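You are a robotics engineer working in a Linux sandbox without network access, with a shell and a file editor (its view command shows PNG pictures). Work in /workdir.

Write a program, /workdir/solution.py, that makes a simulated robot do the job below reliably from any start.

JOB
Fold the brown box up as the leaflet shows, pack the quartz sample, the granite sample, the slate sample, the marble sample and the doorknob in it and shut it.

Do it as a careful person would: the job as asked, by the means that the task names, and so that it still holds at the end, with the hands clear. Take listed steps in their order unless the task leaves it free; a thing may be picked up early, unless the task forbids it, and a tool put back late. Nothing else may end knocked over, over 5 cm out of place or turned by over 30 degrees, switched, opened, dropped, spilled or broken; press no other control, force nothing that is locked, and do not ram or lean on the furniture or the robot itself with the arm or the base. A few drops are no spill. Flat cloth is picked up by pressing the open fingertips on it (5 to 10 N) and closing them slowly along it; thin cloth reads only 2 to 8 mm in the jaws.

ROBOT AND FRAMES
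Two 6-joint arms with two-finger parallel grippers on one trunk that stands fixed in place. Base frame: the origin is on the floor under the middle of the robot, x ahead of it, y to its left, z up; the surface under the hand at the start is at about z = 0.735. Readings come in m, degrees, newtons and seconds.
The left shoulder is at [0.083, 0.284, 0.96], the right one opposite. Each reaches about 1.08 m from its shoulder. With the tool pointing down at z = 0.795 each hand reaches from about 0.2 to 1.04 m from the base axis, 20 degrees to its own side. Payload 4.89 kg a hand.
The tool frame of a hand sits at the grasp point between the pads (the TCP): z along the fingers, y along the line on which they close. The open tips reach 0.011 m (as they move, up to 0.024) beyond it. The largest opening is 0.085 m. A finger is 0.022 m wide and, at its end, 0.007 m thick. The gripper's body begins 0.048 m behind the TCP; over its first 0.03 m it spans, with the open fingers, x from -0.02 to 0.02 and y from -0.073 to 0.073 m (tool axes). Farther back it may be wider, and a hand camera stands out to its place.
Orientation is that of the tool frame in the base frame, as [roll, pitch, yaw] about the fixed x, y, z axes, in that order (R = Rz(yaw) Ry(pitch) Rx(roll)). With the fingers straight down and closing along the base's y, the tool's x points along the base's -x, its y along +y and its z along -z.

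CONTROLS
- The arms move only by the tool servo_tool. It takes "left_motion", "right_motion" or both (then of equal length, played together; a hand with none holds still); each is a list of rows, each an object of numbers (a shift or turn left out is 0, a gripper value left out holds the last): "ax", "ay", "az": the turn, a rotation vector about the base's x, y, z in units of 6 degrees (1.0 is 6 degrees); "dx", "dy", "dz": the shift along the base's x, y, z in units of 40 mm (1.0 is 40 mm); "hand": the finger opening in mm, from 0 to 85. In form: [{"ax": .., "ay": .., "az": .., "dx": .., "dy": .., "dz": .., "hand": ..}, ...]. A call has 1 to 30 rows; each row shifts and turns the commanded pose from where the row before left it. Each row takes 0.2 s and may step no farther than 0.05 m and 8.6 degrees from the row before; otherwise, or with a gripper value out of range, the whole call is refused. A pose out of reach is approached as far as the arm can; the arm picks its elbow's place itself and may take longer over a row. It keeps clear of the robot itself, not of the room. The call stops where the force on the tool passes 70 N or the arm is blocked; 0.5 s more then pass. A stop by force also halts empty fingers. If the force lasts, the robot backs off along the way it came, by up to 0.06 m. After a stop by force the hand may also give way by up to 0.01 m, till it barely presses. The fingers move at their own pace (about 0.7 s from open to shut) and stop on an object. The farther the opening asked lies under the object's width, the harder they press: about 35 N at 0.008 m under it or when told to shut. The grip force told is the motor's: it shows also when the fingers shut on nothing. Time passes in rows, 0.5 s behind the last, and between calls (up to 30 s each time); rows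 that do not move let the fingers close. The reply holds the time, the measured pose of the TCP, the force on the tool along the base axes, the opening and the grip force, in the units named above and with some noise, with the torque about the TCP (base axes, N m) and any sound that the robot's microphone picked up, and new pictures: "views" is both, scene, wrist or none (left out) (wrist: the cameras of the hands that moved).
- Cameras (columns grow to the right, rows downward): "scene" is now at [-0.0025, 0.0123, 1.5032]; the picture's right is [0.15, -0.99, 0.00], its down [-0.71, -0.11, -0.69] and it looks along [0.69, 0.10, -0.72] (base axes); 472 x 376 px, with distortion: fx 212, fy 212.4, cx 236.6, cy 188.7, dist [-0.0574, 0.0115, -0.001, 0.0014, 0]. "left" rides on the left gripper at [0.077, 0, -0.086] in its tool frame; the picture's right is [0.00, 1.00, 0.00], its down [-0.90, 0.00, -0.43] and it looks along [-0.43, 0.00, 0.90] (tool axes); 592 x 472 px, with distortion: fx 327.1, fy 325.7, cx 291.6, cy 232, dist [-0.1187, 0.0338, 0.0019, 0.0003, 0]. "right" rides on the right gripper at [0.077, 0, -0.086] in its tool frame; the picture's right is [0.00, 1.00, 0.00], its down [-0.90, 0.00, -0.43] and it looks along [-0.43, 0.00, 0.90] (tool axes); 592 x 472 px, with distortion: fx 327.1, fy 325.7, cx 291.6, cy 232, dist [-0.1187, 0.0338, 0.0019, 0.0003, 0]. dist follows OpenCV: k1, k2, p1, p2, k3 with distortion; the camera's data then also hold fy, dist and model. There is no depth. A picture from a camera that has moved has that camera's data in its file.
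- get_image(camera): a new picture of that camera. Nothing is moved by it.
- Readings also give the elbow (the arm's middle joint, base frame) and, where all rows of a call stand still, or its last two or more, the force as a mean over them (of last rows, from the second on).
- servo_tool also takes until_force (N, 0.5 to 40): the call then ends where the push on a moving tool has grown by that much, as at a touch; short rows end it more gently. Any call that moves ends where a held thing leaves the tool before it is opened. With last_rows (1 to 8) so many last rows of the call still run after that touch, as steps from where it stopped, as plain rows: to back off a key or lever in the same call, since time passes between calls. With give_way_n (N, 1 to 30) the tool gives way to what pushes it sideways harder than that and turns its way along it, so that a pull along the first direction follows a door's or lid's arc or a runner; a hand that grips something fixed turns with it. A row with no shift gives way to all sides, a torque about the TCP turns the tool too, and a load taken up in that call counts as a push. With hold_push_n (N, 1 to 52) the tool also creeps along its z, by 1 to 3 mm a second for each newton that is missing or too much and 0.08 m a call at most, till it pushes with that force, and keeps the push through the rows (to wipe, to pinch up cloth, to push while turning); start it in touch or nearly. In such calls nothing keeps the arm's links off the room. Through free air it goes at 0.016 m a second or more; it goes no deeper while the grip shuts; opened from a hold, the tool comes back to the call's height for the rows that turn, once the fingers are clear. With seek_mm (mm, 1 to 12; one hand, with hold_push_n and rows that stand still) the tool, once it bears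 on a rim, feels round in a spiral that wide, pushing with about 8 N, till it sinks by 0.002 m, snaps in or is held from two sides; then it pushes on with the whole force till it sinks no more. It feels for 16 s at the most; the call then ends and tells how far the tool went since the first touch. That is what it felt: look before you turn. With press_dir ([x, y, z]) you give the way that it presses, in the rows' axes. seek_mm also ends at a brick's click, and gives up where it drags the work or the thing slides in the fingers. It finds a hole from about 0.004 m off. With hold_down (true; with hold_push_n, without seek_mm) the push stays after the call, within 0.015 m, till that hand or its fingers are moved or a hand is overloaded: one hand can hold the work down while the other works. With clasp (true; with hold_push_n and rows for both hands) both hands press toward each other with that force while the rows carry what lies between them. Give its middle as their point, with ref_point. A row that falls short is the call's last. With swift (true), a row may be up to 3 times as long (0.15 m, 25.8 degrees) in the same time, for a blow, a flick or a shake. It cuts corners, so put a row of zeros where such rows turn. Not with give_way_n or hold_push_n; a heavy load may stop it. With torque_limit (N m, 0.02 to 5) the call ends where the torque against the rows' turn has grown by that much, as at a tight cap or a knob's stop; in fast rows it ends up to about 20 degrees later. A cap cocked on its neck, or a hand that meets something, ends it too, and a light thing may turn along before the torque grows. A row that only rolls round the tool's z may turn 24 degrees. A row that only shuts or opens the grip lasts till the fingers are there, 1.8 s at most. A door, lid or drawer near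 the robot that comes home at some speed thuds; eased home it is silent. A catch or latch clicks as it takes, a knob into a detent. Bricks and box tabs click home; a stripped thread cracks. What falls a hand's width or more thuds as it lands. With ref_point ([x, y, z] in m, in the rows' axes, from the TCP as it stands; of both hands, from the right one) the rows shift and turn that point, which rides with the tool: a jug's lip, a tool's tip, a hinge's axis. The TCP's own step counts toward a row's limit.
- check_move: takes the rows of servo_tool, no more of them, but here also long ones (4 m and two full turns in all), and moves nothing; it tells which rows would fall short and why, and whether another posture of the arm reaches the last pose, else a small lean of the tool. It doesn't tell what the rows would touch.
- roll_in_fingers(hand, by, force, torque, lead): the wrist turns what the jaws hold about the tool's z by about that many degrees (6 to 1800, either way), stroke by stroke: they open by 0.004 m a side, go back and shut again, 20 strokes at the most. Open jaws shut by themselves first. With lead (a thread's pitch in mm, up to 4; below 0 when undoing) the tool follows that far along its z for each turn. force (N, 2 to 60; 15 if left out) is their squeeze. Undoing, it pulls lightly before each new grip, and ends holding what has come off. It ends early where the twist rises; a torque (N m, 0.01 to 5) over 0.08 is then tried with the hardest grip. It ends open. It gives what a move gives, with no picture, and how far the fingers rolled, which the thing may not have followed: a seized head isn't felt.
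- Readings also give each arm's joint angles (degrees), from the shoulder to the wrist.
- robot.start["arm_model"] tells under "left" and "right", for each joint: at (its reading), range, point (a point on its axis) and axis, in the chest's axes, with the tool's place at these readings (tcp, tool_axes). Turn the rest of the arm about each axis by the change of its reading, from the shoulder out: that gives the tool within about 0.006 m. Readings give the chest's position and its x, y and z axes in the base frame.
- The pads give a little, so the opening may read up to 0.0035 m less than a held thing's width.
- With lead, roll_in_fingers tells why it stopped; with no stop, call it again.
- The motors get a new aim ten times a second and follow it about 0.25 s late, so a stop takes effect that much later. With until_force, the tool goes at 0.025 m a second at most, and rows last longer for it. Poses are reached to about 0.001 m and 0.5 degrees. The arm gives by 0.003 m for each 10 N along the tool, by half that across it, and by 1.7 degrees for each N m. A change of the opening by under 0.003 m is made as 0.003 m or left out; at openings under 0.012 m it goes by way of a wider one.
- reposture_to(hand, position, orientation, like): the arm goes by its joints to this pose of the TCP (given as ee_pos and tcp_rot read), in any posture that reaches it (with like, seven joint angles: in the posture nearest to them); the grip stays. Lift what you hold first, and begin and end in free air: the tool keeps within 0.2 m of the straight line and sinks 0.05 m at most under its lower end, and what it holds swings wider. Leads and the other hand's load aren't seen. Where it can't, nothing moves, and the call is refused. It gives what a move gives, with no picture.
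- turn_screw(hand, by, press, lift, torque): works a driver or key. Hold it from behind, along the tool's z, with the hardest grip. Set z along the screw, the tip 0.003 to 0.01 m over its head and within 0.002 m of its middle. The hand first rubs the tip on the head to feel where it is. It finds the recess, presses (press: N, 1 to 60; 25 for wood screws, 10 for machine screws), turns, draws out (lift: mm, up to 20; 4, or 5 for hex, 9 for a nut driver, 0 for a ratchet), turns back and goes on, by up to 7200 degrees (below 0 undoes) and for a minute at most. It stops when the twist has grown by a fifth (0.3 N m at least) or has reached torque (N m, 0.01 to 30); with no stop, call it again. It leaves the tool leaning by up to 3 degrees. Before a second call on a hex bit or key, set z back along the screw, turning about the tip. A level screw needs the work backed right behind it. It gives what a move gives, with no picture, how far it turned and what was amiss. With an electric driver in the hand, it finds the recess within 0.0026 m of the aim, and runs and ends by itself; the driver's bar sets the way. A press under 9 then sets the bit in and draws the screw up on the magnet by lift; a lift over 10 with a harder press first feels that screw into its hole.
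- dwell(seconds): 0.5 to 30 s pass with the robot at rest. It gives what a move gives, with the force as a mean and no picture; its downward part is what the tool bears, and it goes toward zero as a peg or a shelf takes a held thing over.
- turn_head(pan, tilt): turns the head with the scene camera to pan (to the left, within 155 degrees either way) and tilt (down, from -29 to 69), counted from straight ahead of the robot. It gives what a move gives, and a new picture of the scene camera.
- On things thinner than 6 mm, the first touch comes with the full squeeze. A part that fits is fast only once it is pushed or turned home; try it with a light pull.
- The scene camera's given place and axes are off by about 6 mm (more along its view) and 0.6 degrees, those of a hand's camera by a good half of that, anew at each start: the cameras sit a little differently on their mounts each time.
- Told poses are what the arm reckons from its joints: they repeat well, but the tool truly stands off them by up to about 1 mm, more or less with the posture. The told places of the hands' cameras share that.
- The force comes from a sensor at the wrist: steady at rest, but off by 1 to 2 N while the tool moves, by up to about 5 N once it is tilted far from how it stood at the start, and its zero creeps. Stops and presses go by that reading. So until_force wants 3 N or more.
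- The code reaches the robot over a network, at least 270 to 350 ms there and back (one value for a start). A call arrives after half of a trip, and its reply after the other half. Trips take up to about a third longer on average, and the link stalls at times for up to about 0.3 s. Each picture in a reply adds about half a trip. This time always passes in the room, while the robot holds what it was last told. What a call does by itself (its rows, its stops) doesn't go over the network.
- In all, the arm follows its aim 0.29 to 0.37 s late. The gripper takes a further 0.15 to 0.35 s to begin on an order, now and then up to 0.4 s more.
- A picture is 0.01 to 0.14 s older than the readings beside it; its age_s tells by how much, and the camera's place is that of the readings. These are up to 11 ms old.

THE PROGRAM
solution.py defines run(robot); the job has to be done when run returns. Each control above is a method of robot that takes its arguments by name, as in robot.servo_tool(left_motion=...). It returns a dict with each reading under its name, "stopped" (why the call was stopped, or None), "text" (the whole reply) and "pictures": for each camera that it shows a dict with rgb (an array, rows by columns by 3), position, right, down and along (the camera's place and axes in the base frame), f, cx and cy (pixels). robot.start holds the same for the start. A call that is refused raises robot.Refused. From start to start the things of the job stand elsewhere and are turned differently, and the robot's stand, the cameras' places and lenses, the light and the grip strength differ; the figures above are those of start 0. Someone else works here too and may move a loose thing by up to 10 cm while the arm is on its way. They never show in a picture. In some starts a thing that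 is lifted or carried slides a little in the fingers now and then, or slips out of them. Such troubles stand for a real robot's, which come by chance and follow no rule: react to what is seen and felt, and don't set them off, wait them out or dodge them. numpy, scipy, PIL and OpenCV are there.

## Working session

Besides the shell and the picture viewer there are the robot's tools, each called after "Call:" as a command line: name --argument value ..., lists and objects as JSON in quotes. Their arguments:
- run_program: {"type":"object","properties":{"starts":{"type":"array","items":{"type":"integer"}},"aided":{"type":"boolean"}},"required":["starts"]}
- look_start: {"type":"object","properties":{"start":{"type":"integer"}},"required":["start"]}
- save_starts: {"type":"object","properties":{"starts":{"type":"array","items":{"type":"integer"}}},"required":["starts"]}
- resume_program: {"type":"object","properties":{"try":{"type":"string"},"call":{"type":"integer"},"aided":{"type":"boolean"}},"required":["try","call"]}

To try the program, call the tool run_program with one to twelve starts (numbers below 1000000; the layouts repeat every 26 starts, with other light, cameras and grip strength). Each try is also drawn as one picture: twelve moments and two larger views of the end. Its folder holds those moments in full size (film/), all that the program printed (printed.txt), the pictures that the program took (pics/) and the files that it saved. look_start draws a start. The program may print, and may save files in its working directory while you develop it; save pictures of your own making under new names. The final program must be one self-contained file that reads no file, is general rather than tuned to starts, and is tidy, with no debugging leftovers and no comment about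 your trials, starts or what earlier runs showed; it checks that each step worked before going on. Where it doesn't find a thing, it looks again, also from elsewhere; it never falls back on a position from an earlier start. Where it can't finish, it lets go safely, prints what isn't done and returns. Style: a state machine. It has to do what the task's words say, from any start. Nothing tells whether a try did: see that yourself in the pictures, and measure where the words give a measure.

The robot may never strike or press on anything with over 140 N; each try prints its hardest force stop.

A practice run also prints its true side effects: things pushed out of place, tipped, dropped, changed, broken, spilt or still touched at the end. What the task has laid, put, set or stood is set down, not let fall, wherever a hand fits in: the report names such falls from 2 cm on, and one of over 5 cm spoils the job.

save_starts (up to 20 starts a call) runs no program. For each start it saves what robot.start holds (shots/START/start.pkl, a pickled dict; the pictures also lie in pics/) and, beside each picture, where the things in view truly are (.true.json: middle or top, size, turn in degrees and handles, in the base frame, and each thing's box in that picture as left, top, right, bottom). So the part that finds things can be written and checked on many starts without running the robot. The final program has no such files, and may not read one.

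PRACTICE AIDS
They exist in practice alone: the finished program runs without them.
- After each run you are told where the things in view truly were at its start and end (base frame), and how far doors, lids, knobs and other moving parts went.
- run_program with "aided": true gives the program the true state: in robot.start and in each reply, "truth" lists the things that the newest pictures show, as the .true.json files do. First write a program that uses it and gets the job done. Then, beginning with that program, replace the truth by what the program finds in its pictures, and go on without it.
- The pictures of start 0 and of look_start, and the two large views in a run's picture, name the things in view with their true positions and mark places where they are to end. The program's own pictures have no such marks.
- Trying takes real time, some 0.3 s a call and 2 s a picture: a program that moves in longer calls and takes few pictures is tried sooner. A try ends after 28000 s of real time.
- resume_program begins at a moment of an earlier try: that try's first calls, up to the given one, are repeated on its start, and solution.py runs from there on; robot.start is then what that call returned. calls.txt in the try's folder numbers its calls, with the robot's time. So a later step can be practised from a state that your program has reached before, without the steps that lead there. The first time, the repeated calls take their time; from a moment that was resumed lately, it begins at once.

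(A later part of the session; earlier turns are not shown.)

```bash
cd /workdir; cat dev/src/c_vision.py
```

```text
# ------------------------------------------------------------------ seeing lines

SLANTS = np.arange(0, 180, 15)
BROWN, BLUE = -0.22, -0.73      # limits of a colour's warmth, counted from that of card and wood


def tints(rgb, floor):
    """Log brightness, redness and yellowness."""
    red, green, blue = np.moveaxis(np.log(rgb + floor), -1, 0)
    return np.dstack([green, red - green, green - blue])


def bell(slant, length, width):
    """A filter that smooths along a line of this slant, and each tap's distance from that line."""
    row, column = np.mgrid[-10:11, -10:11]
    along, across = column * cos(slant) + row * sin(slant), row * cos(slant) - column * sin(slant)
    weights = np.exp(-((along / length) ** 2 + (across / width) ** 2) / 2)
    return weights / weights.sum(), across


def beside(image, slant, distance):
    return [np.roll(image, (round(way * cos(slant)), round(-way * sin(slant))), (0, 1)) for way in (-distance, distance)]


def sharp_steps(image, slant):
    """The height of the colour step across a line of this slant; soft slopes, such as shadows, count little."""
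    weights = np.multiply(*bell(slant, 3.5, 1))
    steps = np.linalg.norm(cv2.filter2D(image, -1, weights / weights[weights > 0].sum()), axis=-1)
    return np.maximum(steps - np.minimum(*beside(steps, slant, 3.4)), 0)


def dashed_lines(image, slant):
    """How strongly a narrow line of this slant is dashed, as the cut edge of corrugated card is."""
    ripple = np.abs(cv2.filter2D(image, -1, bell(slant, 0.8, 0.8)[0] - bell(slant, 3, 0.8)[0]))
    ripple = cv2.filter2D(ripple, -1, bell(slant, 5, 0.9)[0])
    return np.maximum(ripple - np.maximum(*beside(ripple, slant, 4.5)), 0)


def clear_of_gripper(shape, opening):
    """The part of a hand camera's picture that its own fingers do not hide."""
    mask, inner = np.pad(np.ones(np.subtract(shape, 2), np.uint8), 1), 1.3 * opening
    top = 264 + inner / 7
    finger = np.array([(inner - 9, top), (inner + 42, top), (inner + 70, 330), (305, 430 - 0.7 * inner), (305, 480),
                       (-5, 480), (-5, 415), (inner - 32, 415), (inner - 20, 300)])
    for side in (-1, 1):
        cv2.fillPoly(mask, [(finger * (side, 1) + (shape[1] / 2 - 2, 0)).astype(np.int32)], 0)
    return mask > 0


class View:
    """A hand camera's picture. Its mount is the camera's error: a shift and a turn in its own axes."""

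    def __init__(self, hand, picture, opening, mount):
        self.hand = hand
        self.told = 1000 * np.array(picture['position']), np.transpose([picture[k] for k in ('right', 'down', 'along')])
        self.focus, self.centre = vec(picture['f'], picture['fy']), vec(picture['cx'], picture['cy'])
        self.distortion = picture['dist']
        self.remount(mount)
        rgb = picture['rgb'].astype(np.float32)
        self.clear = clear_of_gripper(rgb.shape[:2], opening)
        self.colour = tints(cv2.GaussianBlur(rgb, (0, 0), 2), 4)
        self.colour -= np.median(self.colour[self.clear & (self.colour[..., 1:].sum(-1) > 0.3)], axis=0)
        self.warmth, self.greenness = self.colour[..., 2] + self.colour[..., 1], self.colour[..., 2] - self.colour[..., 1]
        brown = self.clear & ndimage.binary_erosion(self.warmth > BROWN, iterations=3)
        weighted = tints(rgb, 15) * np.float32([1, 3, 2])
        steps = np.array([sharp_steps(weighted, slant) for slant in SLANTS])
        faint = 0.025 + 1.5 * np.percentile(steps[:, brown], 80)
        self.outlines = Cue(self, steps, 2 * faint, self.clear)
        self.card_outlines = Cue(self, steps, faint, brown)
        self.dashes = Cue(self, np.array([dashed_lines(weighted[..., 0], slant) for slant in SLANTS]), 0.015, brown)

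    def remount(self, mount):
        position, axes = self.told
        self.position = position + axes @ mount[:3]
        self.axes = axes @ Rotation.from_rotvec(mount[3:], degrees=True).as_matrix()

    def project(self, points):
        local = (points - self.position) @ self.axes
        depth = np.maximum(local[..., 2], 20)
        x, y = local[..., 0] / depth, local[..., 1] / depth
        k1, k2, p1, p2, k3 = self.distortion
        square = x * x + y * y
        gain = 1 + square * (k1 + square * (k2 + square * k3)) + 2 * (p1 * y + p2 * x)
        return np.stack([x * gain + p2 * square, y * gain + p1 * square], axis=-1) * self.focus + self.centre

    def cells(self, pixels):
        rows, columns = self.clear.shape
        return (np.clip(pixels[..., 1] + 0.5, 0, rows - 1).astype(int),
                np.clip(pixels[..., 0] + 0.5, 0, columns - 1).astype(int))

    def at(self, image, points):
        """What a map of the picture holds at these points."""
        return image[self.cells(self.project(points))]


class Cue:
    """How strongly a view shows one kind of line at each slant and pixel. A model's edge is a pair of near points."""

    def __init__(self, view, strength, faint, mask):
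        self.view, self.strength, self.faint, self.spread = view, strength, faint, {}
        self.mask = ndimage.binary_erosion(mask, iterations=2)

    def lines(self, edges):
        """The pixel, direction and slant number of each edge."""
        ends = self.view.project(edges)
        direction = ends[..., 1, :] - ends[..., 0, :]
        slant = np.rint(np.arctan2(direction[..., 1], direction[..., 0]) / np.pi * len(SLANTS)).astype(int)
        return ends[..., 0, :] + direction / 2, direction, slant % len(SLANTS)

    def shares(self, edges):
        """Edges that fall on one another in the picture share one vote."""
        pixels = self.lines(edges)[0]
        return 1 / np.maximum(KDTree(pixels).query_ball_point(pixels, 5, return_length=True), 1)

    def clarity(self, strength):
        return strength / (strength + self.faint)

    def support(self, edges, slack=1):
        """From -0.5 to 0.5: whether the picture shows each edge within slack pixels; 0 where it cannot tell."""
        if slack not in self.spread:
            kernel = np.ones((2 * slack + 1,) * 2, np.uint8)
            self.spread[slack] = np.array([self.clarity(cv2.dilate(layer, kernel)) - 0.5
                                           for layer in self.strength]) * self.mask
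        pixels, _, slant = self.lines(edges)
        return self.spread[slack][(slant, *self.view.cells(pixels))]

    def nearest(self, edges, reach):
        """For each edge: the pixel of the line that the picture shows nearby, its normal and its weight."""
        pixels, direction, slant = self.lines(edges)
        normal = direction[:, ::-1] * (-1, 1) / (np.linalg.norm(direction, axis=1, keepdims=True) + 1e-6)
        offsets = np.arange(-reach - 1, reach + 1.1, 0.5)
        probes = pixels[:, None] + offsets[:, None] * normal[:, None]
        profile = ndimage.map_coordinates(
            self.strength, [slant[:, None] + 0 * offsets, probes[..., 1], probes[..., 0]], order=1)
        before, here, after = profile[:, :-4], profile[:, 2:-2], profile[:, 4:]
        merit = self.clarity(here) * (here > before) * (here >= after) * np.exp(-(offsets[2:-2] / reach) ** 2)
        best = np.arange(len(edges)), merit.argmax(axis=1)
        bend = np.minimum(before[best] - 2 * here[best] + after[best], -1e-6)
        offset = offsets[2:-2][best[1]] + np.clip((before[best] - after[best]) / (2 * bend), -0.5, 0.5)
        weight = self.clarity(here[best]) ** 2 * (merit[best] > 0) * self.mask[self.view.cells(pixels)]
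        return pixels + offset[:, None] * normal, normal, weight * self.shares(edges)


def grid(*ranges):
    return np.stack(np.meshgrid(*ranges, indexing='ij'), axis=-1).reshape(-1, len(ranges))


def around(reach, step):
    return np.arange(-np.ceil(reach / step), np.ceil(reach / step) + 1) * step


def edges_along(corners, spacing):
    """Edges spread over the sides of a polygon."""
    edges = []
    for start, end in zip(np.array(corners, float), np.roll(corners, -1, axis=0)):
        length = np.linalg.norm(end - start)
        count = round(length / spacing)
        edges += [start + (end - start) * ((k + 0.5) / count + vec(-1, 1) / length)[:, None] for k in range(count)]
    return np.array(edges)


def laid_at(points, frames):
    """The points of a shape in the base frame, for each of many frames."""
    frames = np.reshape(frames, (-1,) + (1,) * (points.ndim - 1) + (3,))
    c, s, (u, v, z) = cos(frames[..., 2]), sin(frames[..., 2]), np.moveaxis(points, -1, 0)
    return np.stack([frames[..., 0] + c * u - s * v, frames[..., 1] + s * u + c * v, TABLE_Z + z + 0 * c], axis=-1)


def laid(shape, frame):
    """A shape is a list of cues, each with the edges that it should show."""
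    return [(cue, frame.to_base(edges)) for cue, edges in shape]


def votes(shape, slack=1):
    return np.concatenate([cue.support(edges, slack) * cue.shares(edges) for cue, edges in shape])


def fit_of(shape):
    """The mean support of those edges that can be judged, lessened if they are few."""
    judged = sum((cue.support(edges) != 0) @ cue.shares(edges) for cue, edges in shape)
    return votes(shape).sum() / max(judged, 20)


def search(shape, guess, reach, swing, step):
    """The frame within reach and swing of a guess at which a shape is best borne out, from coarse to fine."""
    view, outline = shape[0][0].view, shape[0][1]
    pivot = outline.mean(axis=(0, 1)) * (1, 1, 0)
    middle, radius = guess.to_base(pivot), np.sqrt(2 * np.mean((outline - pivot)[..., :2] ** 2))
    steps, scale = vec(step, step, np.degrees(step / radius)), view.focus[0] / np.linalg.norm(view.position - middle)
    frames = vec(*middle[:2], guess.yaw) + grid(around(reach, step), around(reach, step), around(swing, steps[2]))
    parts = [(cue, edges - pivot, cue.shares(guess.to_base(edges))) for cue, edges in shape]
    while True:
        skip, slack = 1 + len(outline) * len(frames) // 3000000, round(0.55 * steps[0] * scale)
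        scores = [sum(cue.support(laid_at(edges[::skip], some), slack) @ shares[::skip] for cue, edges, shares in parts)
                  for some in np.array_split(frames, 1 + len(frames) // 1000)]
        frames = frames[np.argsort(-np.concatenate(scores))[:30]]
        if steps[0] < 1:
            x, y, yaw = frames[0]
            return Frame(*(vec(x, y, 0) - turned(Z, yaw) @ pivot)[:2], yaw)
        steps /= 2
        frames = np.unique((frames[:, None] + grid(*[(-1, 0, 1)] * 3) * steps).reshape(-1, 3).round(4), axis=0)


def adjust(shape_for, guess, expected, leeway):
    """Least squares: the numbers for which shape_for(numbers), in the base frame, lies on the pictures' lines."""
    def pixels(numbers):
        return np.concatenate([cue.lines(edges)[0] for cue, edges in shape_for(numbers)])

    numbers, stiffness = np.array(guess, float), np.asarray(leeway, float) ** -2
    for reach in (3, 3, 2, 2, 2):
        found = [cue.nearest(edges, reach) for cue, edges in shape_for(numbers)]
        targets, normals, weights = map(np.concatenate, zip(*found))
        here = pixels(numbers)
        misses = np.sum((targets - here) * normals, axis=1)
        slopes = np.array([np.sum((pixels(numbers + 0.1 * unit) - here) * normals, axis=1) / 0.1
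                           for unit in np.eye(len(numbers))])
        weighted = slopes * weights / (1 + (2.5 * misses / reach) ** 2)
        numbers += np.linalg.solve(weighted @ slopes.T + np.diag(stiffness),
                                   weighted @ misses + stiffness * (expected - numbers))
    return numbers


# ------------------------------------------------------------------ seeing the box

SLOTS = [[(s * u, v) for u, v in ((23.5, -78), (60, -78), (60, -73.5), (23.5, -73.5))] for s in (-1, 1)]
NUMBER = {name: number for number, name in enumerate(PANELS)}


def lineage(name):
    return [name] + lineage(PANELS[name].parent) if name else []


class BoxModel:
    """The edges of both faces of each panel and the dashed middle of its cut edges, and which of them can be seen."""

    CORNER, FINENESS = vec(-130, -190), 3

    def __init__(self):
        self.pattern = np.full((520 * self.FINENESS, 260 * self.FINENESS), -1, np.int8)
        outlines = [(NUMBER[name], panel.outline) for name, panel in PANELS.items()]
        for number, outline in outlines + [(-1, slot) for slot in SLOTS]:
            cv2.fillPoly(self.pattern, [np.rint((outline - self.CORNER) * self.FINENESS).astype(np.int32)], number)
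        parts = [(number, edges_along([(u, v, z) for u, v in outline], 6))
                 for number, outline in outlines + [(NUMBER['base'], slot) for slot in SLOTS] for z in (0, 1.5, CARD)]
        flat = np.concatenate([edges for _, edges in parts])
        owner = np.concatenate([[number] * len(edges) for number, edges in parts])
        middle, along = flat.mean(axis=1), (flat[:, 1] - flat[:, 0]) / 2
        neighbours = np.array([self.panel_at(middle + side * np.cross(along, Z)) for side in (-1, 1)])
        crease = np.where(neighbours.min(axis=0) >= 0, neighbours.max(axis=0), -1)
        inner_corner, dashed = (crease >= 0) & (middle[:, 2] == CARD), middle[:, 2] == 1.5
        flat[inner_corner] += np.array([vec(*panel.out, 0) for panel in PANELS.values()])[owner[inner_corner], None] * 1.6
        keep = np.where(dashed, (crease < 0) & (np.abs(along[:, 1]) > 0.7), ~inner_corner | (crease == owner))
        self.flat, self.owner, self.crease, self.dashed = flat[keep], owner[keep], crease[keep], dashed[keep]

    def panel_at(self, points):
        cells = np.clip(np.rint((points[..., :2] - self.CORNER) * self.FINENESS), 0,
                        np.subtract(self.pattern.shape[::-1], 1)).astype(int)
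        return self.pattern[cells[..., 1], cells[..., 0]]

    def posed(self, angles):
        """Each panel's turn and shift, and all edges in the box frame."""
        turns, shifts = map(np.array, zip(*[placing(name, angles) for name in PANELS]))
        return turns, shifts, self.flat @ turns[self.owner].transpose(0, 2, 1) + shifts[self.owner, None]

    def in_sight(self, view, panels, frame, angles):
        """For each cue, the numbers of those edges of the panels that it should show."""
        turns, shifts, edges = self.posed(angles)
        folded = np.array([abs(angles[name]) > 25 for name in PANELS] + [True])
        chosen = np.flatnonzero(np.isin(self.owner, [NUMBER[name] for name in panels]) & folded[self.crease])
        starts = (edges[chosen].mean(axis=1) - shifts[:, None]) @ turns
        rays = (frame.from_base(view.position) - shifts[:, None]) @ turns - starts
        rays /= np.linalg.norm(rays, axis=-1, keepdims=True)
        hidden = self.dashed[chosen] & (np.abs(rays[self.owner[chosen], np.arange(len(chosen)), 2]) > 0.75)
        for face in (0, CARD):
            way = (face - starts[..., 2]) / (rays[..., 2] + 1e-9)
            met = self.panel_at(starts + way[..., None] * rays) == np.arange(len(PANELS))[:, None]
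            hidden |= np.any(met & (way > 0.5), axis=0)
        chosen = chosen[~hidden]
        return [(view.card_outlines, chosen[~self.dashed[chosen]]), (view.dashes, chosen[self.dashed[chosen]])]

    def shape(self, sight, angles):
        edges = self.posed(angles)[2]
        return [(cue, edges[chosen]) for cue, chosen in sight if len(chosen)]


# ------------------------------------------------------------------ seeing the things

BOARD = 8.0
LEAST_FIT = 0.14
Solid = namedtuple('Solid', 'width height top')
SAMPLE = Solid(36, 20, ((28, -18), (28, 18), (-28, 18), (-28, -18)))
KNOB = Solid(32, 21, tuple((15.5 * cos(angle), 15.5 * sin(angle)) for angle in range(0, 360, 15)))
Thing = namedtuple('Thing', 'solid frame floor fit look')

# What is to be packed: each thing's shape, and the brightness and greenness that tell it from the others.
THINGS = {'quartz sample': (SAMPLE, (0.7, 0)), 'granite sample': (SAMPLE, (-0.7, 0)),
          'slate sample': (SAMPLE, (0.1, 0)), 'marble sample': (SAMPLE, (0.2, 0.25)), 'doorknob': (KNOB, (0, 0.4))}


def tinted_like(view, solid, points):
    """Whether the picture has the colour of brass, or of stone, at these points."""
    warmth, clear = view.at(view.warmth, points), view.at(view.clear, points)
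    if solid is KNOB:
        return clear & (warmth > BROWN) & (view.at(view.greenness, points) > 0.24)
    return clear & (warmth < BROWN) & (warmth > BLUE - 0.08)


def fit_solid(view, solid, spot):
    """The thing that lies about this spot, on the blue board or on something brown."""
    rim, swing = edges_along([(u, v, 0) for u, v in solid.top], 4), 90 * (solid is SAMPLE)
    frame = search([(view.outlines, rim + (BOARD / 2 + solid.height) * Z)], Frame(*spot, 0), 8, swing, 4)
    outward, sight = np.cross(rim[:, 1] - rim[:, 0], Z) / 2, frame.from_base(view.position) - rim[:, 0]
    facing = np.sum(outward * sight, axis=1) / sight[:, 2]
    ground = np.median(view.at(view.warmth, frame.to_base(rim[:, 0] + 5 * outward + BOARD / 2 * Z)[facing > -0.2]))
    floor = BOARD if ground < BROWN - 0.2 else CARD / 2
    top = rim + (floor + solid.height) * Z
    shape = [(view.outlines, np.r_[top, rim[facing > 0.3] + floor * Z])]
    frame = search(shape, frame, 4, 0, 2)
    frame = Frame(*adjust(lambda numbers: laid(shape, Frame(*numbers)), frame, frame, (3, 3, 3)))
    support, side = view.outlines.support(frame.to_base(top)), np.rint(np.arctan2(*outward.T[:2]) / np.pi * 2) % 4
    face = frame.to_base(np.concatenate([top[:, 0] * (share, share, 1) for share in (0.3, 0.6, 0.85)]))
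    fit = (support.mean() + min(support[side == k].mean() for k in range(4))) / 2
    fit -= max(0, 0.7 - tinted_like(view, solid, face).mean())
    if floor == BOARD:
        fit -= 2 * max(0, 0.1 + ground - np.median(view.at(view.warmth, face)))
    look = np.percentile(view.at(view.colour[..., 0], face), 10), np.median(view.at(view.greenness, face))
    return Thing(solid, frame, floor, fit, vec(*look))


def find_solids(view, solid, spots):
    """All things of one shape that lie about any of these spots, the surest first."""
    tops = np.c_[spots, np.full(len(spots), TABLE_Z + solid.height + BOARD / 2)]
    patch = grid((-6, 0, 6), (-6, 0, 6), (0,))
    seeds = spots[tinted_like(view, solid, tops[:, None] + patch).mean(axis=1) > 0.8]
    found = []
    for thing in sorted((fit_solid(view, solid, seed) for seed in seeds), key=lambda thing: -thing.fit):
        if thing.fit > LEAST_FIT and all(np.hypot(*np.subtract(thing.frame, other.frame)[:2]) > 34 for other in found):
            found.append(thing)
    return found


def named(found, names):
    """Gives the surest of the things found the names that suit their looks best."""
    found = found[:len(names)]
    costs = [[np.sum(((thing.look - THINGS[name][1]) * (1, 3)) ** 2) for name in names] for thing in found]
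    pairs = optimize.linear_sum_assignment(np.reshape(costs, (len(found), len(names))))
    return {names[column]: found[row] for row, column in zip(*pairs)}


class Eyes:
    """What is known of the cameras' mounts, the table's edge, the box's place and its panels' angles."""

    MOUNT_LEEWAY = (3, 3, 5, 0.35, 0.35, 0.35)
    GOOD_FIT = 0.15
    TABLE_THICKNESS = 27.0

    def __init__(self):
        self.box = BoxModel()
        self.edge, self.frame, self.fit, self.angles = None, None, 0, dict.fromkeys(PANELS, 0.0)
        self.mounts = {hand: np.zeros(6) for hand in HANDS}

    def shape(self, view, panels, frame, angles):
        return self.box.shape(self.box.in_sight(view, panels, frame, angles), angles)

    def scan(self, view, name, panels, frame, angles):
        """The angle of a panel at which the box's edges are best borne out."""
        def score(angle, slack):
            shape = self.shape(view, panels, frame, {**angles, name: angle})
            return votes(laid(shape, frame), slack).sum() - abs(angle - angles[name]) / 80

        step = min(4, 150 / reach_of(name))
        rough = sorted(np.arange(-70 if 'ear' in name else 0, 135, step), key=lambda angle: -score(angle, 2))[:5]
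        fine = np.unique(np.add.outer(rough, around(step / 2, step / 4)).round(3))
        return max(fine, key=lambda angle: score(angle, 0))

    def measure(self, view, names, panels, frame, reach, swing, step):
        """Searches for the box, then for the named panels' angles; returns how well all that fits, too."""
        def placed_without(unknown):
            return [panel for panel in panels if not set(lineage(panel)) & set(unknown)]

        def shape_for(numbers):
            return laid(self.box.shape(sight, {**angles, **dict(zip(names, numbers[3:]))}), Frame(*numbers[:3]))

        angles = dict(self.angles)
        frame = search(self.shape(view, placed_without(names), frame, angles), frame, reach, swing, step)
        for done, name in enumerate(names, 1):
            angles[name] = self.scan(view, name, placed_without(names[done:]), frame, angles)
        sight = self.box.in_sight(view, panels, frame, angles)
        guess = vec(*frame, *[angles[name] for name in names])
        numbers = adjust(shape_for, guess, guess, [3, 3, 1] + [3] * len(names))
        return fit_of(shape_for(numbers)), Frame(*numbers[:3]), dict(zip(names, numbers[3:]))

    def track(self, view, names=(), panels=PANELS):
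        """Finds the box near where it was or, failing that, farther off, and measures the named panels' angles."""
        for reach, swing, step in ((9, 3, 3), (120, 45, 8)):
            self.fit, frame, angles = self.measure(view, names, panels, self.frame, reach, swing, step)
            if self.fit > self.GOOD_FIT:
                self.frame = frame
                self.angles.update(angles)
                return True
        return False

    def find_blank(self, view):
        self.fit, frame, _ = self.measure(view, (), PANELS, Frame(760, 190, 0), 220, 50, 10)
        if self.fit > self.GOOD_FIT:
            self.frame = frame
        return self.fit > self.GOOD_FIT

    def calibrate(self, views):
        """Fits the box's place and both cameras' mounts to several views of the box."""
        def shape_for(numbers):
            for view in views:
                view.remount(numbers[3:].reshape(2, 6)[HANDS.index(view.hand)])
            return laid(sum(shapes, []), Frame(*numbers[:3]))

        def pixels(shape):
            return np.concatenate([cue.lines(edges)[0] for cue, edges in shape]).ravel()

        def misses(numbers):
            return np.r_[(pixels(shape_for(numbers)) - seen) / 10, (numbers - expected) / leeway]

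        shapes = [self.shape(view, PANELS, self.frame, self.angles) for view in views]
        seen = np.concatenate([pixels(laid(shape, search(shape, self.frame, 16, 3, 4))) for shape in shapes])
        expected, leeway = vec(*self.frame, *np.zeros(12)), vec(10, 10, 3, *self.MOUNT_LEEWAY * 2)
        numbers = optimize.least_squares(misses, expected, x_scale=leeway, max_nfev=5).x
        for _ in range(2):
            numbers = adjust(shape_for, numbers, expected, leeway)
        self.fit = min(fit_of([part]) for part in shape_for(numbers) if part[0] is part[0].view.card_outlines)
        if self.fit > self.GOOD_FIT:
            self.frame, self.mounts = Frame(*numbers[:3]), dict(zip(HANDS, numbers[3:].reshape(2, 6)))
        return self.fit > self.GOOD_FIT

    def find_edge(self, view):
        """Finds the x of the table's near edge: a long line beyond which the picture is redder."""
        camera = view.position
        xs = self.edge + around(35, 1.0) if self.edge else camera[0] + np.arange(-80.0, 300)
        points = grid(xs, camera[1] + around(330, 4), (TABLE_Z,)).reshape(len(xs), -1, 3)
        on_box = ndimage.binary_dilation(self.box.panel_at(self.frame.from_base(points)) >= 0, np.ones((9, 5)))
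        bare = view.at(view.clear & (view.warmth > BROWN - 0.3), points) & ~on_box
        bare = ndimage.binary_erosion(bare, np.ones((17, 1)))
        redness = ndimage.uniform_filter1d(view.at(view.colour[..., 1], points), 8, axis=0)
        step = np.clip(np.roll(redness, -6, axis=0) - np.roll(redness, 6, axis=0), -0.05, 0.08) / 0.08
        line = view.outlines.support(points[:, :, None] + np.outer((-1, 1), Y), 0) + 0.5
        merit = np.prod([(part * bare).sum(axis=1) / np.maximum(bare.sum(axis=1), 25) for part in (step, line)], axis=0)
        if merit.max() > 0.12:
            seen = xs[merit.argmax()]
            self.edge = seen + max(0, seen - camera[0]) * self.TABLE_THICKNESS / (camera[2] - TABLE_Z)
        return merit.max() > 0.12

    def cloth_on_blank(self, view):
        """If blue cloth lies on the flat box's far edge: a spot (u, v) well inside the cloth, beyond the box."""
        points = grid(np.arange(40, 230, 3), np.arange(-130, 330, 3), (CARD,)).reshape(64, -1, 3)

        def blue(height):
            return view.at(view.clear & (view.warmth < BLUE), self.frame.to_base(points + height * Z))

        if np.sum(blue(0) & ndimage.binary_dilation(self.box.panel_at(points) >= 0, iterations=2)) < 12:
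            return None
        depth = ndimage.distance_transform_edt(ndimage.binary_closing(blue(25), iterations=2))
        return points.reshape(-1, 3)[np.argmax(depth - np.abs(points[..., 0] - 165) / 5), :2]

    def in_tray(self, spots):
        return np.abs(self.frame.from_base(np.c_[spots, np.zeros(len(spots))])[:, :2]).max(axis=1) < 72

    def things(self, view, names):
        """Those of the named things that the view shows outside the box."""
        spots = grid(self.edge + np.arange(6, 350, 12), view.position[1] + around(250, 12))
        found = {}
        for solid in {THINGS[name][0] for name in names}:
            alike = [name for name in names if THINGS[name][0] is solid]
            found.update(named(find_solids(view, solid, spots[~self.in_tray(spots)]), alike))
        return found

    def contents(self, view):
        spots = self.frame.to_base(grid(around(60, 12), around(60, 12), (0,)))[:, :2]
        return [thing for solid in (SAMPLE, KNOB) for thing in find_solids(view, solid, spots)]

    def closer(self, view, thing):
        """The thing as a close view shows it, or None if it is no longer there."""
        found = find_solids(view, thing.solid, thing.frame[:2] + grid(around(20, 10), around(20, 10)))
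        return found[0] if found else None
```

```bash
cd /workdir; cat dev/src/d_moves.py
```

```text
# ------------------------------------------------------------------ ways to bend card

def astride(crease, lean):
    """Tool axes with the jaws across a crease and the wrist leaning outward, and the side of the outer finger."""
    side = np.sign(crease.out @ (X + Y))
    return leaning(right=-side * lean, yaw=-90 if abs(crease.out @ X) > 0.5 else 0), side


def peel(hands, crease, length, lift=38, push=13):
    """Starts a panel that lies flat on the table: a left fingertip presses on its cut edge and carries it up."""
    axes, side = astride(crease, 7)

    def pose(angle, radius, z):
        return finger_at(crease.back(angle, radius) + z * Z, axes, 40, side)

    hands.go('left', pose(0, length + 7, 70), pose(0, length + 7, 5), rest=3)
    unloaded = hands.force('left')
    z, radius = -0.7, length - 4
    hands.go('left', pose(0, length + 6, z), step=3.5, rest=3)
    z += np.clip(0.3 * ((hands.force('left') - unloaded)[2] - 1.5), -0.5, 2)
    for _ in range(3):
        hands.go('left', pose(0, radius, z), step=3.5, rest=3)
        missing = push - (hands.force('left') - unloaded) @ crease.out
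        if missing < 2:
            break
        radius -= min(4, GIVE * missing)
    hands.go('left', *[pose(angle, radius, z) for angle in np.linspace(0, lift, 7)[1:]], step=5, rest=2)
    carried = (hands.force('left') - unloaded) @ crease.out > 4
    hands.go('left', pose(0, length + 7, length * sin(lift)), step=15)
    return carried


def bend_over(hands, crease, length, start, top, seconds, lean, bite=10, opening=24, pinch=0):
    """The left hand's outer finger takes a panel by its edge and bends it over."""
    axes, side = astride(crease, lean)

    def pose(angle, clear=0):
        if angle < 90 - lean:
            point = crease.back(angle, length + clear - np.interp(angle, [20, 50], [pinch, 0])) + bite * axes[:, 2]
        else:
            point = crease.back(angle, length - bite)
        return finger_at(point, axes, opening, side)

    outside = pose(start, clear=9 + pinch)
    hands.go('left', at_height(outside, max(hands.pose('left').tip[2], 30)), rest=3)
    hands.go('left', outside, step=20)
    hands.go('left', *map(pose, np.linspace(start, top, 17)), step=10, rest=2)
    hands.wait(seconds)
    away = finger_at(crease.point + length * crease.out + (length + 25) * Z, axes, opening, side)
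    hands.go('left', *map(pose, np.linspace(top, min(top - 65, 70), 6)), away, step=20)


def bend_near_side(hands, start, top, seconds):
    """The shut right hand comes up under the side that overhangs the table and bends it over."""
    crease = crease_of('near side').moved(-40 * Y)

    def pose(angle):
        axes = leaning(back=np.interp(angle, [90, 160], [48, 20]), yaw=np.interp(angle, [60, 140], [20, 0]))
        return Pose(crease.back(angle, 36) + FINGER_HALF_WIDTH * axes[:, 0], axes)

    hands.go('right', shifted(pose(start), u=-22, z=90), shifted(pose(start), u=-22))
    hands.go('right', *map(pose, np.linspace(start, top, 17)), step=12, rest=2)
    hands.wait(seconds)
    hands.go('right', *map(pose, np.linspace(top, 75, 5)[1:]), shifted(pose(75), u=-10, z=50), step=20)


def pushing(crease, angle, radius, axes, length, span):
    """The pose at which the shut fingers just touch a panel's outer face; span is its extent in z or v."""
    direction, normal = crease.direction(angle), crease.normal(angle)
    along = np.abs(np.cross(crease.out, crease.up))
    hull = SHUT_FINGERS @ axes.T
    outward, sideways = radius + hull @ direction, hull @ along
    behind = (outward > 0) & (outward < length) & (sideways > span[0]) & (sideways < span[1])
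    return Pose(crease.back(angle, radius) - (hull @ normal)[behind].max() * normal, axes)


def sweep(hands, hand, pose, start, top, leave, seconds=0, step=12):
    """Comes down outside a standing panel, pushes it round to top and leaves upward from the angle leave."""
    hands.go(hand, at_height(pose(start), 85), at_height(pose(start), 60))
    if not hands.go(hand, pose(start), touch=8):
        raise Setback('the fingers came down on something')
    hands.go(hand, *map(pose, np.linspace(start, top, int((top - start) / 13) + 2)[1:]), step=step, rest=3)
    hands.wait(seconds)
    back = np.linspace(top, leave, int((top - leave) / 22) + 2)[1:]
    hands.go(hand, *map(pose, back), at_height(pose(leave), 85), step=20)


def bend_ear(hands, name, start, top, seconds=0):
    """Folds an ear in from its standing side."""
    hand, axes, radius = ('right', leaning(30, 15), 38) if 'front' in name else ('left', leaning(-30), 34)
    crease = crease_of(name, {PANELS[name].parent: 90}).moved(24 * Z)
    sweep(hands, hand, lambda angle: pushing(crease, angle, radius, axes, 57, (-21, 22)), start, top, 60, seconds)


def nudge_side(hands, name, top):
    """Pushes a standing side to the angle top: inward from outside or, for less than 90, outward from inside."""
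    crease = crease_of(name).moved(-50 * Y)
    if top < 90:
        crease, top = crease._replace(out=-crease.out), 180 - top
    sweep(hands, 'right', lambda angle: pushing(crease, angle, 36, leaning(30, 15), 48, (-40, 40)),
          65, top, 70, step=6)


LIFT_SPOT = vec(-60, -166.6, 0)


def raise_front_wall(hands, top):
    """The shut right hand lifts the front wall by a spot of the inner wall that overhangs the table."""
    crease, axes = crease_of('front wall').moved(LIFT_SPOT[0] * X), leaning(back=50)
    radius = (LIFT_SPOT - crease.point) @ crease.out

    def pose(angle):
        point = crease.back(angle, radius) - FINGER_HALF_THICKNESS * sin(max(angle, 0)) * crease.normal(angle)
        return Pose(point + FINGER_HALF_WIDTH * axes[:, 0], axes)

    hands.go('right', shifted(pose(-11), u=-35, z=100), shifted(pose(-11), u=-35))
    hands.go('right', *map(pose, np.linspace(-11, top, 12)), step=16, rest=2)
    out = shifted(pose(0.4 * top), u=-35)
    hands.go('right', *map(pose, np.linspace(top, 0.4 * top, 5)[1:]), out, shifted(out, z=50), step=20)


ROLL_U = -15.0
WALL_V = -78.3              # the middle of the doubled front wall


def roll_front_wall(hands):
    """One right finger stands the front wall up, the other rolls the inner wall down, then both pinch them.

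    Returns the thickness of what was pinched.
    """
    def behind(wall, top, lean):
        crease = crease_of('wall top', {'front wall': wall}).moved(ROLL_U * X)
        clear = max(0, FINGER_HALF_THICKNESS * sin(wall + top + lean))
        return finger_at(crease.back(top, 33) - clear * crease.normal(top), leaning(lean), 46, 1)

    def astride_wall(lean, z, opening):
        return finger_at(vec(ROLL_U, -83.1, z), leaning(lean), opening, -1)

    start = behind(30, 8, 28)
    hands.go('right', shifted(start, v=-25, z=80), shifted(start, v=-25), behind(36, 10, 30))
    hands.go('right', behind(55, 12, 40), behind(72, 18, 50), behind(85, 28, 55), astride_wall(55, 36, 46), step=12)
    for lean, z, opening in ((45, 30, 46), (35, 25, 46), (22, 22, 46), (10, 22, 36), (0, 5, 36), (0, 5, 24)):
        hands.go('right', astride_wall(lean, z, opening), step=5, turn=4, rest=2)
        if hands.force('right')[2] > 25:
            break
    else:
        hands.go('right', Pose(vec(ROLL_U, WALL_V + 1, 5), DOWN), step=2, rest=6)
    pinched = hands.opening('right')
    hands.go('right', hands.pose('right')._replace(opening=30), rest=5)
    hands.rise('right', 70)
    return pinched


def press_front_wall(hands, u, depth):
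    """Presses on the wall's top to send its tabs home."""
    above = Pose(vec(u, WALL_V, 62), DOWN)
    hands.go('right', at_height(above, 70), above, rest=3)
    hands.go('right', at_height(above, WALL_TOP - depth), step=3, rest=3)
    hands.rise('right', 75)


def under_lid(wall, lid, u, radius):
    """The shut left hand behind the lid's end, for these angles of back wall and lid."""
    lean, bite = 50, 15
    axes, crease = leaning(-lean), crease_of('lid', {'back wall': wall}).moved(u * X)
    edge = crease.back(lid, radius)
    tip = edge + bite * (axes[:, 2] if wall + lid < 90 - lean else -crease.direction(lid))
    return Pose(tip + FINGER_HALF_THICKNESS * np.clip((180 - wall - lid - lean) / 15, -1, 1) * axes[:, 1], axes)


def raise_back_wall(hands, top):
    """Swings back wall and lid up by the wing that overhangs the table, and lets them sink back."""
    def pose(wall):
        return under_lid(wall, 0, -92, 141.7)

    hands.go('left', shifted(pose(-2), v=30, z=90), shifted(pose(-2), v=25))
    hands.go('left', *map(pose, np.linspace(-2, top, 13)), step=18, rest=2)
    hands.go('left', *map(pose, (80, 65, 50, 35, 25)), shifted(pose(25), v=70), step=30)


def over_corner(lid, radius=56, back=0):
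    """The open left hand with one finger behind the back wall and the other on the lid."""
    opening = 70
    point = crease_of('lid', {'back wall': 90}).back(lid, radius)
    axes = leaning(-np.degrees(np.arccos((83.1 - point[1]) / opening)))
    return finger_at(point - back * axes[:, 2], axes, opening, -1)


def swing_lid_over(hands, wall):
    """Stands the back wall up and creases the lid, so that both stay leaning over the box."""
    start = max(8, wall - 19)
    low = under_lid(start, 0, 0, 153.1)
    hands.go('left', shifted(low, v=40, z=90), shifted(low, v=30))
    hands.go('left', *[under_lid(angle, 0, 0, 153.1) for angle in np.linspace(start, 90, 9)],
             *[under_lid(90, angle, 0, 153.1) for angle in (10, 20, 30, 40, 50, 60, 68)], step=18, rest=2)
    hands.go('left', *[under_lid(90, angle, 0, 153.1) for angle in (55, 40, 25, 10)], over_corner(40, back=90),
             step=25)


def tuck_lid(hands):
    """The left hand brings the lid down while the right one pushes its flap in past the front wall."""
    def at_flap(v, z):
        return Pose(vec(0, v, z) - FINGER_HALF_THICKNESS * leaning(15)[:, 1], leaning(15))

    hands.move(left=[over_corner(40, back=90)], right=[at_flap(-150, 120)])
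    hands.move(left=[over_corner(40, back=30), over_corner(40), over_corner(53), over_corner(66)],
               right=[at_flap(-135, 110), at_flap(-125, 85), at_flap(-125, 85), at_flap(-110, 80)], step=10, rest=2)
    hands.go('right', at_flap(-88, 79), at_flap(-75, 69), at_flap(-60, 62), step=5, rest=2)
    hands.move(left=[over_corner(74)], right=[at_flap(-61, 58)], step=4, turn=2, rest=2)
    hands.move(left=[over_corner(80, 58)], right=[at_flap(-66, 57)], step=4, turn=2, rest=2)
    hands.go('right', at_flap(-95, 62), at_flap(-110, 100), step=10)
    hands.go('left', over_corner(91, 62), step=4, turn=2, rest=2)
    hands.go('left', over_corner(91, 62, back=80), step=10)


def press_lid(hands):
    above = Pose(vec(0, -55, 100), leaning(20))
    hands.go('right', above, at_height(above, 62))
    hands.go('right', at_height(above, WALL_TOP - 1), step=3, rest=2)
    hands.go('right', above, step=10)
```

```bash
cd /workdir; sed -n 1,300p dev/src/e_job.py
```

```text
# ------------------------------------------------------------------ the job

SIDES = ('near side', 'far side')
FRONT_EARS = ('near front ear', 'far front ear')
BACK_EARS = ('near back ear', 'far back ear')
WINGS = ('near wing', 'far wing')
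LID = ('lid', 'flap') + WINGS
SET_SHARE = 0.55            # the share of a bend that the card keeps
EAR_BENT_BACK = -28         # bending a side over bends its ears back against the end walls
OVERHANG_X = 46.0           # the base's middle lies this far from the table's edge while the box is folded
PLACES = dict(zip(THINGS, ((-33, -37), (33, -37), (-33, 15), (33, 15), (0, 55))))
LOWEST_V = -19              # with a full grip the hand gets no nearer to the front wall

OVER_BLANK = Pose(vec(0, 60, 240), leaning(back=1))
OVER_FRONT = Pose(vec(15, -100, 185), leaning(12))
OVER_BACK = Pose(vec(15, 125, 185), leaning(-12))
OVER_LID = Pose(vec(10, 285, 185), leaning(-15))
OVER_TRAY = Pose(vec(15, -30, 185), leaning(8))
LEFT_ASIDE = Pose(vec(0, 370, 150), DOWN)


class Job:
    """The state machine. A state attempts one step, looks at what came of it and returns the next state's name."""

    STEPS = {
        'survey': 'find the box and the things to pack',
        'free_blank': 'draw the flat box from under the cloth',
        'place_blank': 'slide the flat box to the edge of the table',
        'calibrate': 'measure the flat box closely',
        'fold_far_side': 'fold the far side up',
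        'fold_near_side': 'fold the near side up',
        'fold_front_ears': 'fold the front ears in',
        'square_sides': 'square the sides',
        'raise_front': 'raise the front wall',
        'roll_front': 'roll the inner wall in',
        'lock_front': 'lock the inner wall',
        'shift_box': 'slide the box over to the things',
        'fold_back_ears': 'fold the back ears in',
        'raise_back': 'raise the back wall',
        'hold_lid': 'lay the lid back',
        'fold_wings': 'fold the wings in',
        'fold_flap': 'fold the flap in',
        'free_lid': 'let go of the lid',
        'pack': 'pack the samples and the doorknob',
        'swing_lid': 'swing the lid over',
        'shut_lid': 'shut the lid',
        'slide_back': 'slide the box back from the edge',
    }
    MOST_VISITS = {'place_blank': 10, 'fold_front_ears': 7, 'fold_back_ears': 7, 'fold_wings': 7, 'pack': 18}

    def __init__(self, robot):
        self.hands, self.eyes = Hands(robot), Eyes()
        self.angles = self.eyes.angles
        self.troubles = (Setback, robot.Refused)
        self.state, self.visits = 'survey', Counter()
        self.holder = self.cloth = self.goal_y = None
        self.things, self.bent_to = {}, {}

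    def run(self):
        try:
            while self.state != 'done':
                self.visits[self.state] += 1
                if self.visits[self.state] > self.MOST_VISITS.get(self.state, 5):
                    raise Setback('it does not come right')
                self.state = getattr(self, self.state)()
            print('The box is folded, packed and shut.')
        except self.troubles as trouble:
            self.give_up(trouble)

    @contextmanager
    def attempt(self):
        """Moves that may go wrong: the hands then back off, and the state goes on to look."""
        try:
            yield
        except self.troubles as trouble:
            print(f'Trouble while trying to {self.STEPS[self.state]}: {trouble}')
            self.back_off()

    def back_off(self):
        """Lifts each hand that is not holding the work down clear of it."""
        for hand in HANDS:
            if hand != self.holder:
                try:
                    if self.hands.grips(hand):
                        self.release(hand)
                    self.hands.rise(hand, 110)
                except self.troubles as trouble:
                    print(f'Could not lift the {hand} hand: {trouble}')

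    def release(self, hand):
        """Sets down what the hand grips, right where it is, and opens."""
        self.hands.go(hand, at_height(self.hands.pose(hand), 3), step=3, touch=4)
        self.hands.grip(hand, min(85, round(self.hands.opening(hand)) + 10))

    def give_up(self, trouble):
        self.holder = None
        self.back_off()
        steps = list(self.STEPS)
        print(f'Could not {self.STEPS[self.state]}: {trouble}.')
        print('Not done: ' + '; '.join(self.STEPS[step] for step in steps[steps.index(self.state):]) + '.')

    # ---- looking, holding and sliding

    def view(self, hand, pose=None):
        if pose:
            with self.attempt():
                self.hands.settle(hand, pose)
        return View(hand, self.hands.picture(hand), self.hands.opening(hand), self.eyes.mounts[hand])

    def over_table(self, x, y, height, lean):
        """The open hand over a spot that is given in the base frame."""
        frame = self.hands.frame
        return Pose(frame.from_base(vec(x, y, TABLE_Z + height)), frame.axes.T @ leaning(back=lean), 85)

    def look(self, hand, pose, *names, panels=PANELS):
        """Measures the box's place and the named panels' angles, from elsewhere if need be."""
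        for shift in ((0, 0, 0), (0, 0, 70), (-30, 50 if hand == 'left' else -50, 40)):
            view = self.view(hand, shifted(pose, *shift))
            if self.eyes.track(view, names, panels):
                self.hands.frame = self.eyes.frame
                return view
        raise Setback('the box is not to be seen')

    def bears(self, hand):
        return self.holder == hand and self.hands.force(hand)[2] > 15

    def hold(self, hand, pose, height=95):
        if not self.bears(hand):
            self.let_go()
            self.hands.go(hand, at_height(pose, height), pose)
            self.hands.hold_down(hand)
            self.holder = hand

    def hold_base(self):
        self.hold('left', Pose(vec(10, 40, 8), leaning(-35)))

    def let_go(self, height=75):
        if self.holder:
            hand, self.holder = self.holder, None
            self.hands.rise(hand, height)

    @property
    def goal(self):
        return Frame(self.eyes.edge + OVERHANG_X, self.goal_y, 0)

    def is_placed(self, slack=1.0):
        """Whether the box lies square to the table's edge and overhangs it by as much as it should."""
        return np.all(np.abs(np.subtract(self.eyes.frame, self.goal)) < slack * vec(7, 15, 2.5))

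    def drag_box(self, right_v):
        """Both hands press on the box and slide it toward its goal; the fingertips lag, so they go a little past."""
        hands = self.hands
        left, right = Pose(vec(10, 205, 7), leaning(-8, 8)), Pose(vec(10, right_v, 7), leaning(20, 18))
        self.let_go(90)
        hands.move(left=[at_height(left, 90), left], right=[at_height(right, 90), right])
        hands.drag(Frame(*(self.goal + np.subtract(self.goal, hands.frame) * (0.1, 0.1, 0))), left=left, right=right)
        self.eyes.frame = hands.frame = self.goal
        hands.rise('left', 75)
        hands.rise('right', 75)

    def next_bend(self, name, first, wanted, most):
        """How far to bend a panel: as far as first, and on later tries by what it has fallen short."""
        if name in self.bent_to and self.angles[name] > 0.7 * wanted:
            first = self.bent_to[name] + max(0, wanted - self.angles[name]) / SET_SHARE
        self.bent_to[name] = min(first, most)
        return self.bent_to[name]

    def fold_off_table(self, name, crease, top, seconds, lean, bite):
        """Bends a panel over with the left hand, peeling it off the table first if it still lies there."""
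        length, rest = reach_of(name), self.angles[name]
        if rest < 15 and not any(peel(self.hands, crease, length, push=push) for push in (15, 19)):
            raise Setback(f'the {name} slips off the fingertip')
        start = max(np.degrees(np.arcsin((bite + 4) / length)), min(rest - 15, 60))
        bend_over(self.hands, crease, length, start, top, seconds, lean, bite)
        self.angles[name] = SET_SHARE * top

    # ---- getting ready

    def survey(self):
        """Finds the flat box, the table's edge and the things."""
        for spot in (None, (700, 220), (620, 120), (800, 300)):
            view = self.view('left', spot and self.over_table(*spot, 330, lean=3))
            if self.eyes.find_blank(view) and self.eyes.find_edge(view):
                break
        else:
            raise Setback('no flat box is to be seen on a table')
        self.hands.frame = self.eyes.frame
        self.find_things(list(THINGS), self.eyes.frame.y - 290)
        self.goal_y = max(thing.frame.y for thing in self.things.values()) + 250
        return 'place_blank'

    def find_things(self, names, y):
        """Looks over the table about this y for the named things, until one view shows them all."""
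        self.things = {}
        for dx, dy, height, lean in ((0, 0, 250, 8), (50, 0, 200, 12), (0, 90, 250, 8), (0, -110, 250, 8),
                                     (-70, 0, 250, 0), (60, -80, 200, 16)):
            view = self.view('right', self.over_table(self.eyes.edge + 130 + dx, y + dy, height, lean))
            self.things = max(self.things, self.eyes.things(view, names), key=len)
            if len(self.things) == len(names):
                return
        if not self.things:
            raise Setback('nothing is to be seen of the ' + ', the '.join(names))

    def place_blank(self):
        """Drags the flat box square to the table's edge, so that its near panels can be reached from below."""
        hands, eyes = self.hands, self.eyes
        hands.go('right', self.over_table(eyes.edge + 60, self.goal_y - 330, 200, lean=8))
        view = self.view('left', OVER_BLANK)
        if not eyes.find_blank(view):
            return 'survey'
        eyes.find_edge(view)
        hands.frame, self.cloth = eyes.frame, eyes.cloth_on_blank(view)
        if self.cloth is not None:
            return 'free_blank'
        if self.is_placed():
            return 'calibrate'
        with self.attempt():
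            self.drag_box(-105)
        return 'place_blank'

    def free_blank(self):
        """The left hand keeps the cloth where it is while the right one draws the box from under it."""
        hands = self.hands
        pin, press = Pose(vec(*self.cloth, 100), leaning(back=30)), Pose(vec(-45, 45, 7), leaning(28, 20), 60)
        with self.attempt():
            hands.move(left=[pin], right=[at_height(press, 110)])
            hands.go('left', at_height(pin, 5), touch=4)
            hands.hold_down('left', 12)
            hands.go('right', press)
            hands.drag(Frame(*hands.frame.to_base(-65 * X)[:2], hands.frame.yaw), 18, right=press)
            hands.rise('right', 75)
            hands.rise('left', 120)
        return 'place_blank'

    def calibrate(self):
        """Views of the flat box with each hand turned two ways tell how the cameras sit and where the box is."""
        views = [self.view('left', OVER_BLANK), self.view('left', Pose(vec(0, 70, 220), leaning(yaw=-90)))]
        self.hands.go('left', Pose(vec(90, 200, 170), leaning(yaw=-90), 40))
        views += [self.view('right', Pose(vec(0, -70, 220), leaning(back=5, yaw=90))),
                  self.view('right', Pose(vec(5, -60, 205), leaning(14, 6)))]
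        if not self.eyes.calibrate(views):
            return 'place_blank'
        self.eyes.find_edge(views[0])
        self.hands.frame = self.eyes.frame
        return 'fold_far_side'

    # ---- folding, in the leaflet's order

    def fold_far_side(self):
        with self.attempt():
            self.hold('right', Pose(vec(-18, -30, 8), leaning(40)))
            top = self.next_bend('far side', 165, 88, 174)
            self.fold_off_table('far side', crease_of('far side').moved(30 * Y), top, 8, lean=10, bite=12)
            self.angles.update({'far front ear': EAR_BENT_BACK, 'far back ear': EAR_BENT_BACK})
        self.look('left', Pose(vec(30, 90, 185), leaning(yaw=-90), 24), 'far side')
        return 'fold_near_side' if self.angles['far side'] > 83 else 'fold_far_side'

    def fold_near_side(self):
        with self.attempt():
            if not self.is_placed(4):
                self.drag_box(0)
            else:
                if self.holder == 'right':
                    self.let_go()
                self.hands.go('right', Pose(vec(-130, -90, 110), leaning(back=40, yaw=20)))
                self.hold_base()
                top = self.next_bend('near side', 164, 88, 174)
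                bend_near_side(self.hands, min(self.angles['near side'] - 22, 60), top, 8)
                self.angles.update({'near side': 89, 'near front ear': EAR_BENT_BACK, 'near back ear': EAR_BENT_BACK})
        self.look('right', OVER_FRONT, *SIDES, *FRONT_EARS)
        return 'fold_front_ears' if self.angles['near side'] > 83 else 'fold_near_side'

    def fold_ear(self, name, first, wanted):
        start = min(self.angles[name] - 17, 55 if self.angles[name] > 50 else EAR_BENT_BACK - 17)
        top = self.next_bend(name, first, wanted, 175)
        bend_ear(self.hands, name, start, top, 3 * (top == 175))
        self.angles[name] = wanted

    def fold_front_ears(self):
        """Folds one ear for each visit. A side that leans inward would drive its ear into the base."""
        with self.attempt():
            self.hold_base()
            ear = next(name for name in FRONT_EARS if self.angles[name] < 74)
            if self.angles[PANELS[ear].parent] > 91.5:
                nudge_side(self.hands, PANELS[ear].parent, 72)
            self.fold_ear(ear, 160, 83)
        self.look('right', OVER_FRONT, *SIDES, *FRONT_EARS)
        return 'square_sides' if min(self.angles[name] for name in FRONT_EARS) >= 74 else 'fold_front_ears'

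    def square_sides(self):
        """Folding the ears pulls the sides outward, and then the ears stand too high for the wall top."""
        tries = self.visits['square_sides']
        with self.attempt():
            self.hold_base()
            for name in reversed(SIDES):
                if self.angles[name] < 88:
                    nudge_side(self.hands, name, 90 + 7 * tries)
        self.look('right', OVER_FRONT, *SIDES, *FRONT_EARS)
        return 'raise_front' if min(self.angles[name] for name in SIDES) > 87.5 - 1.5 * tries else 'square_sides'
```

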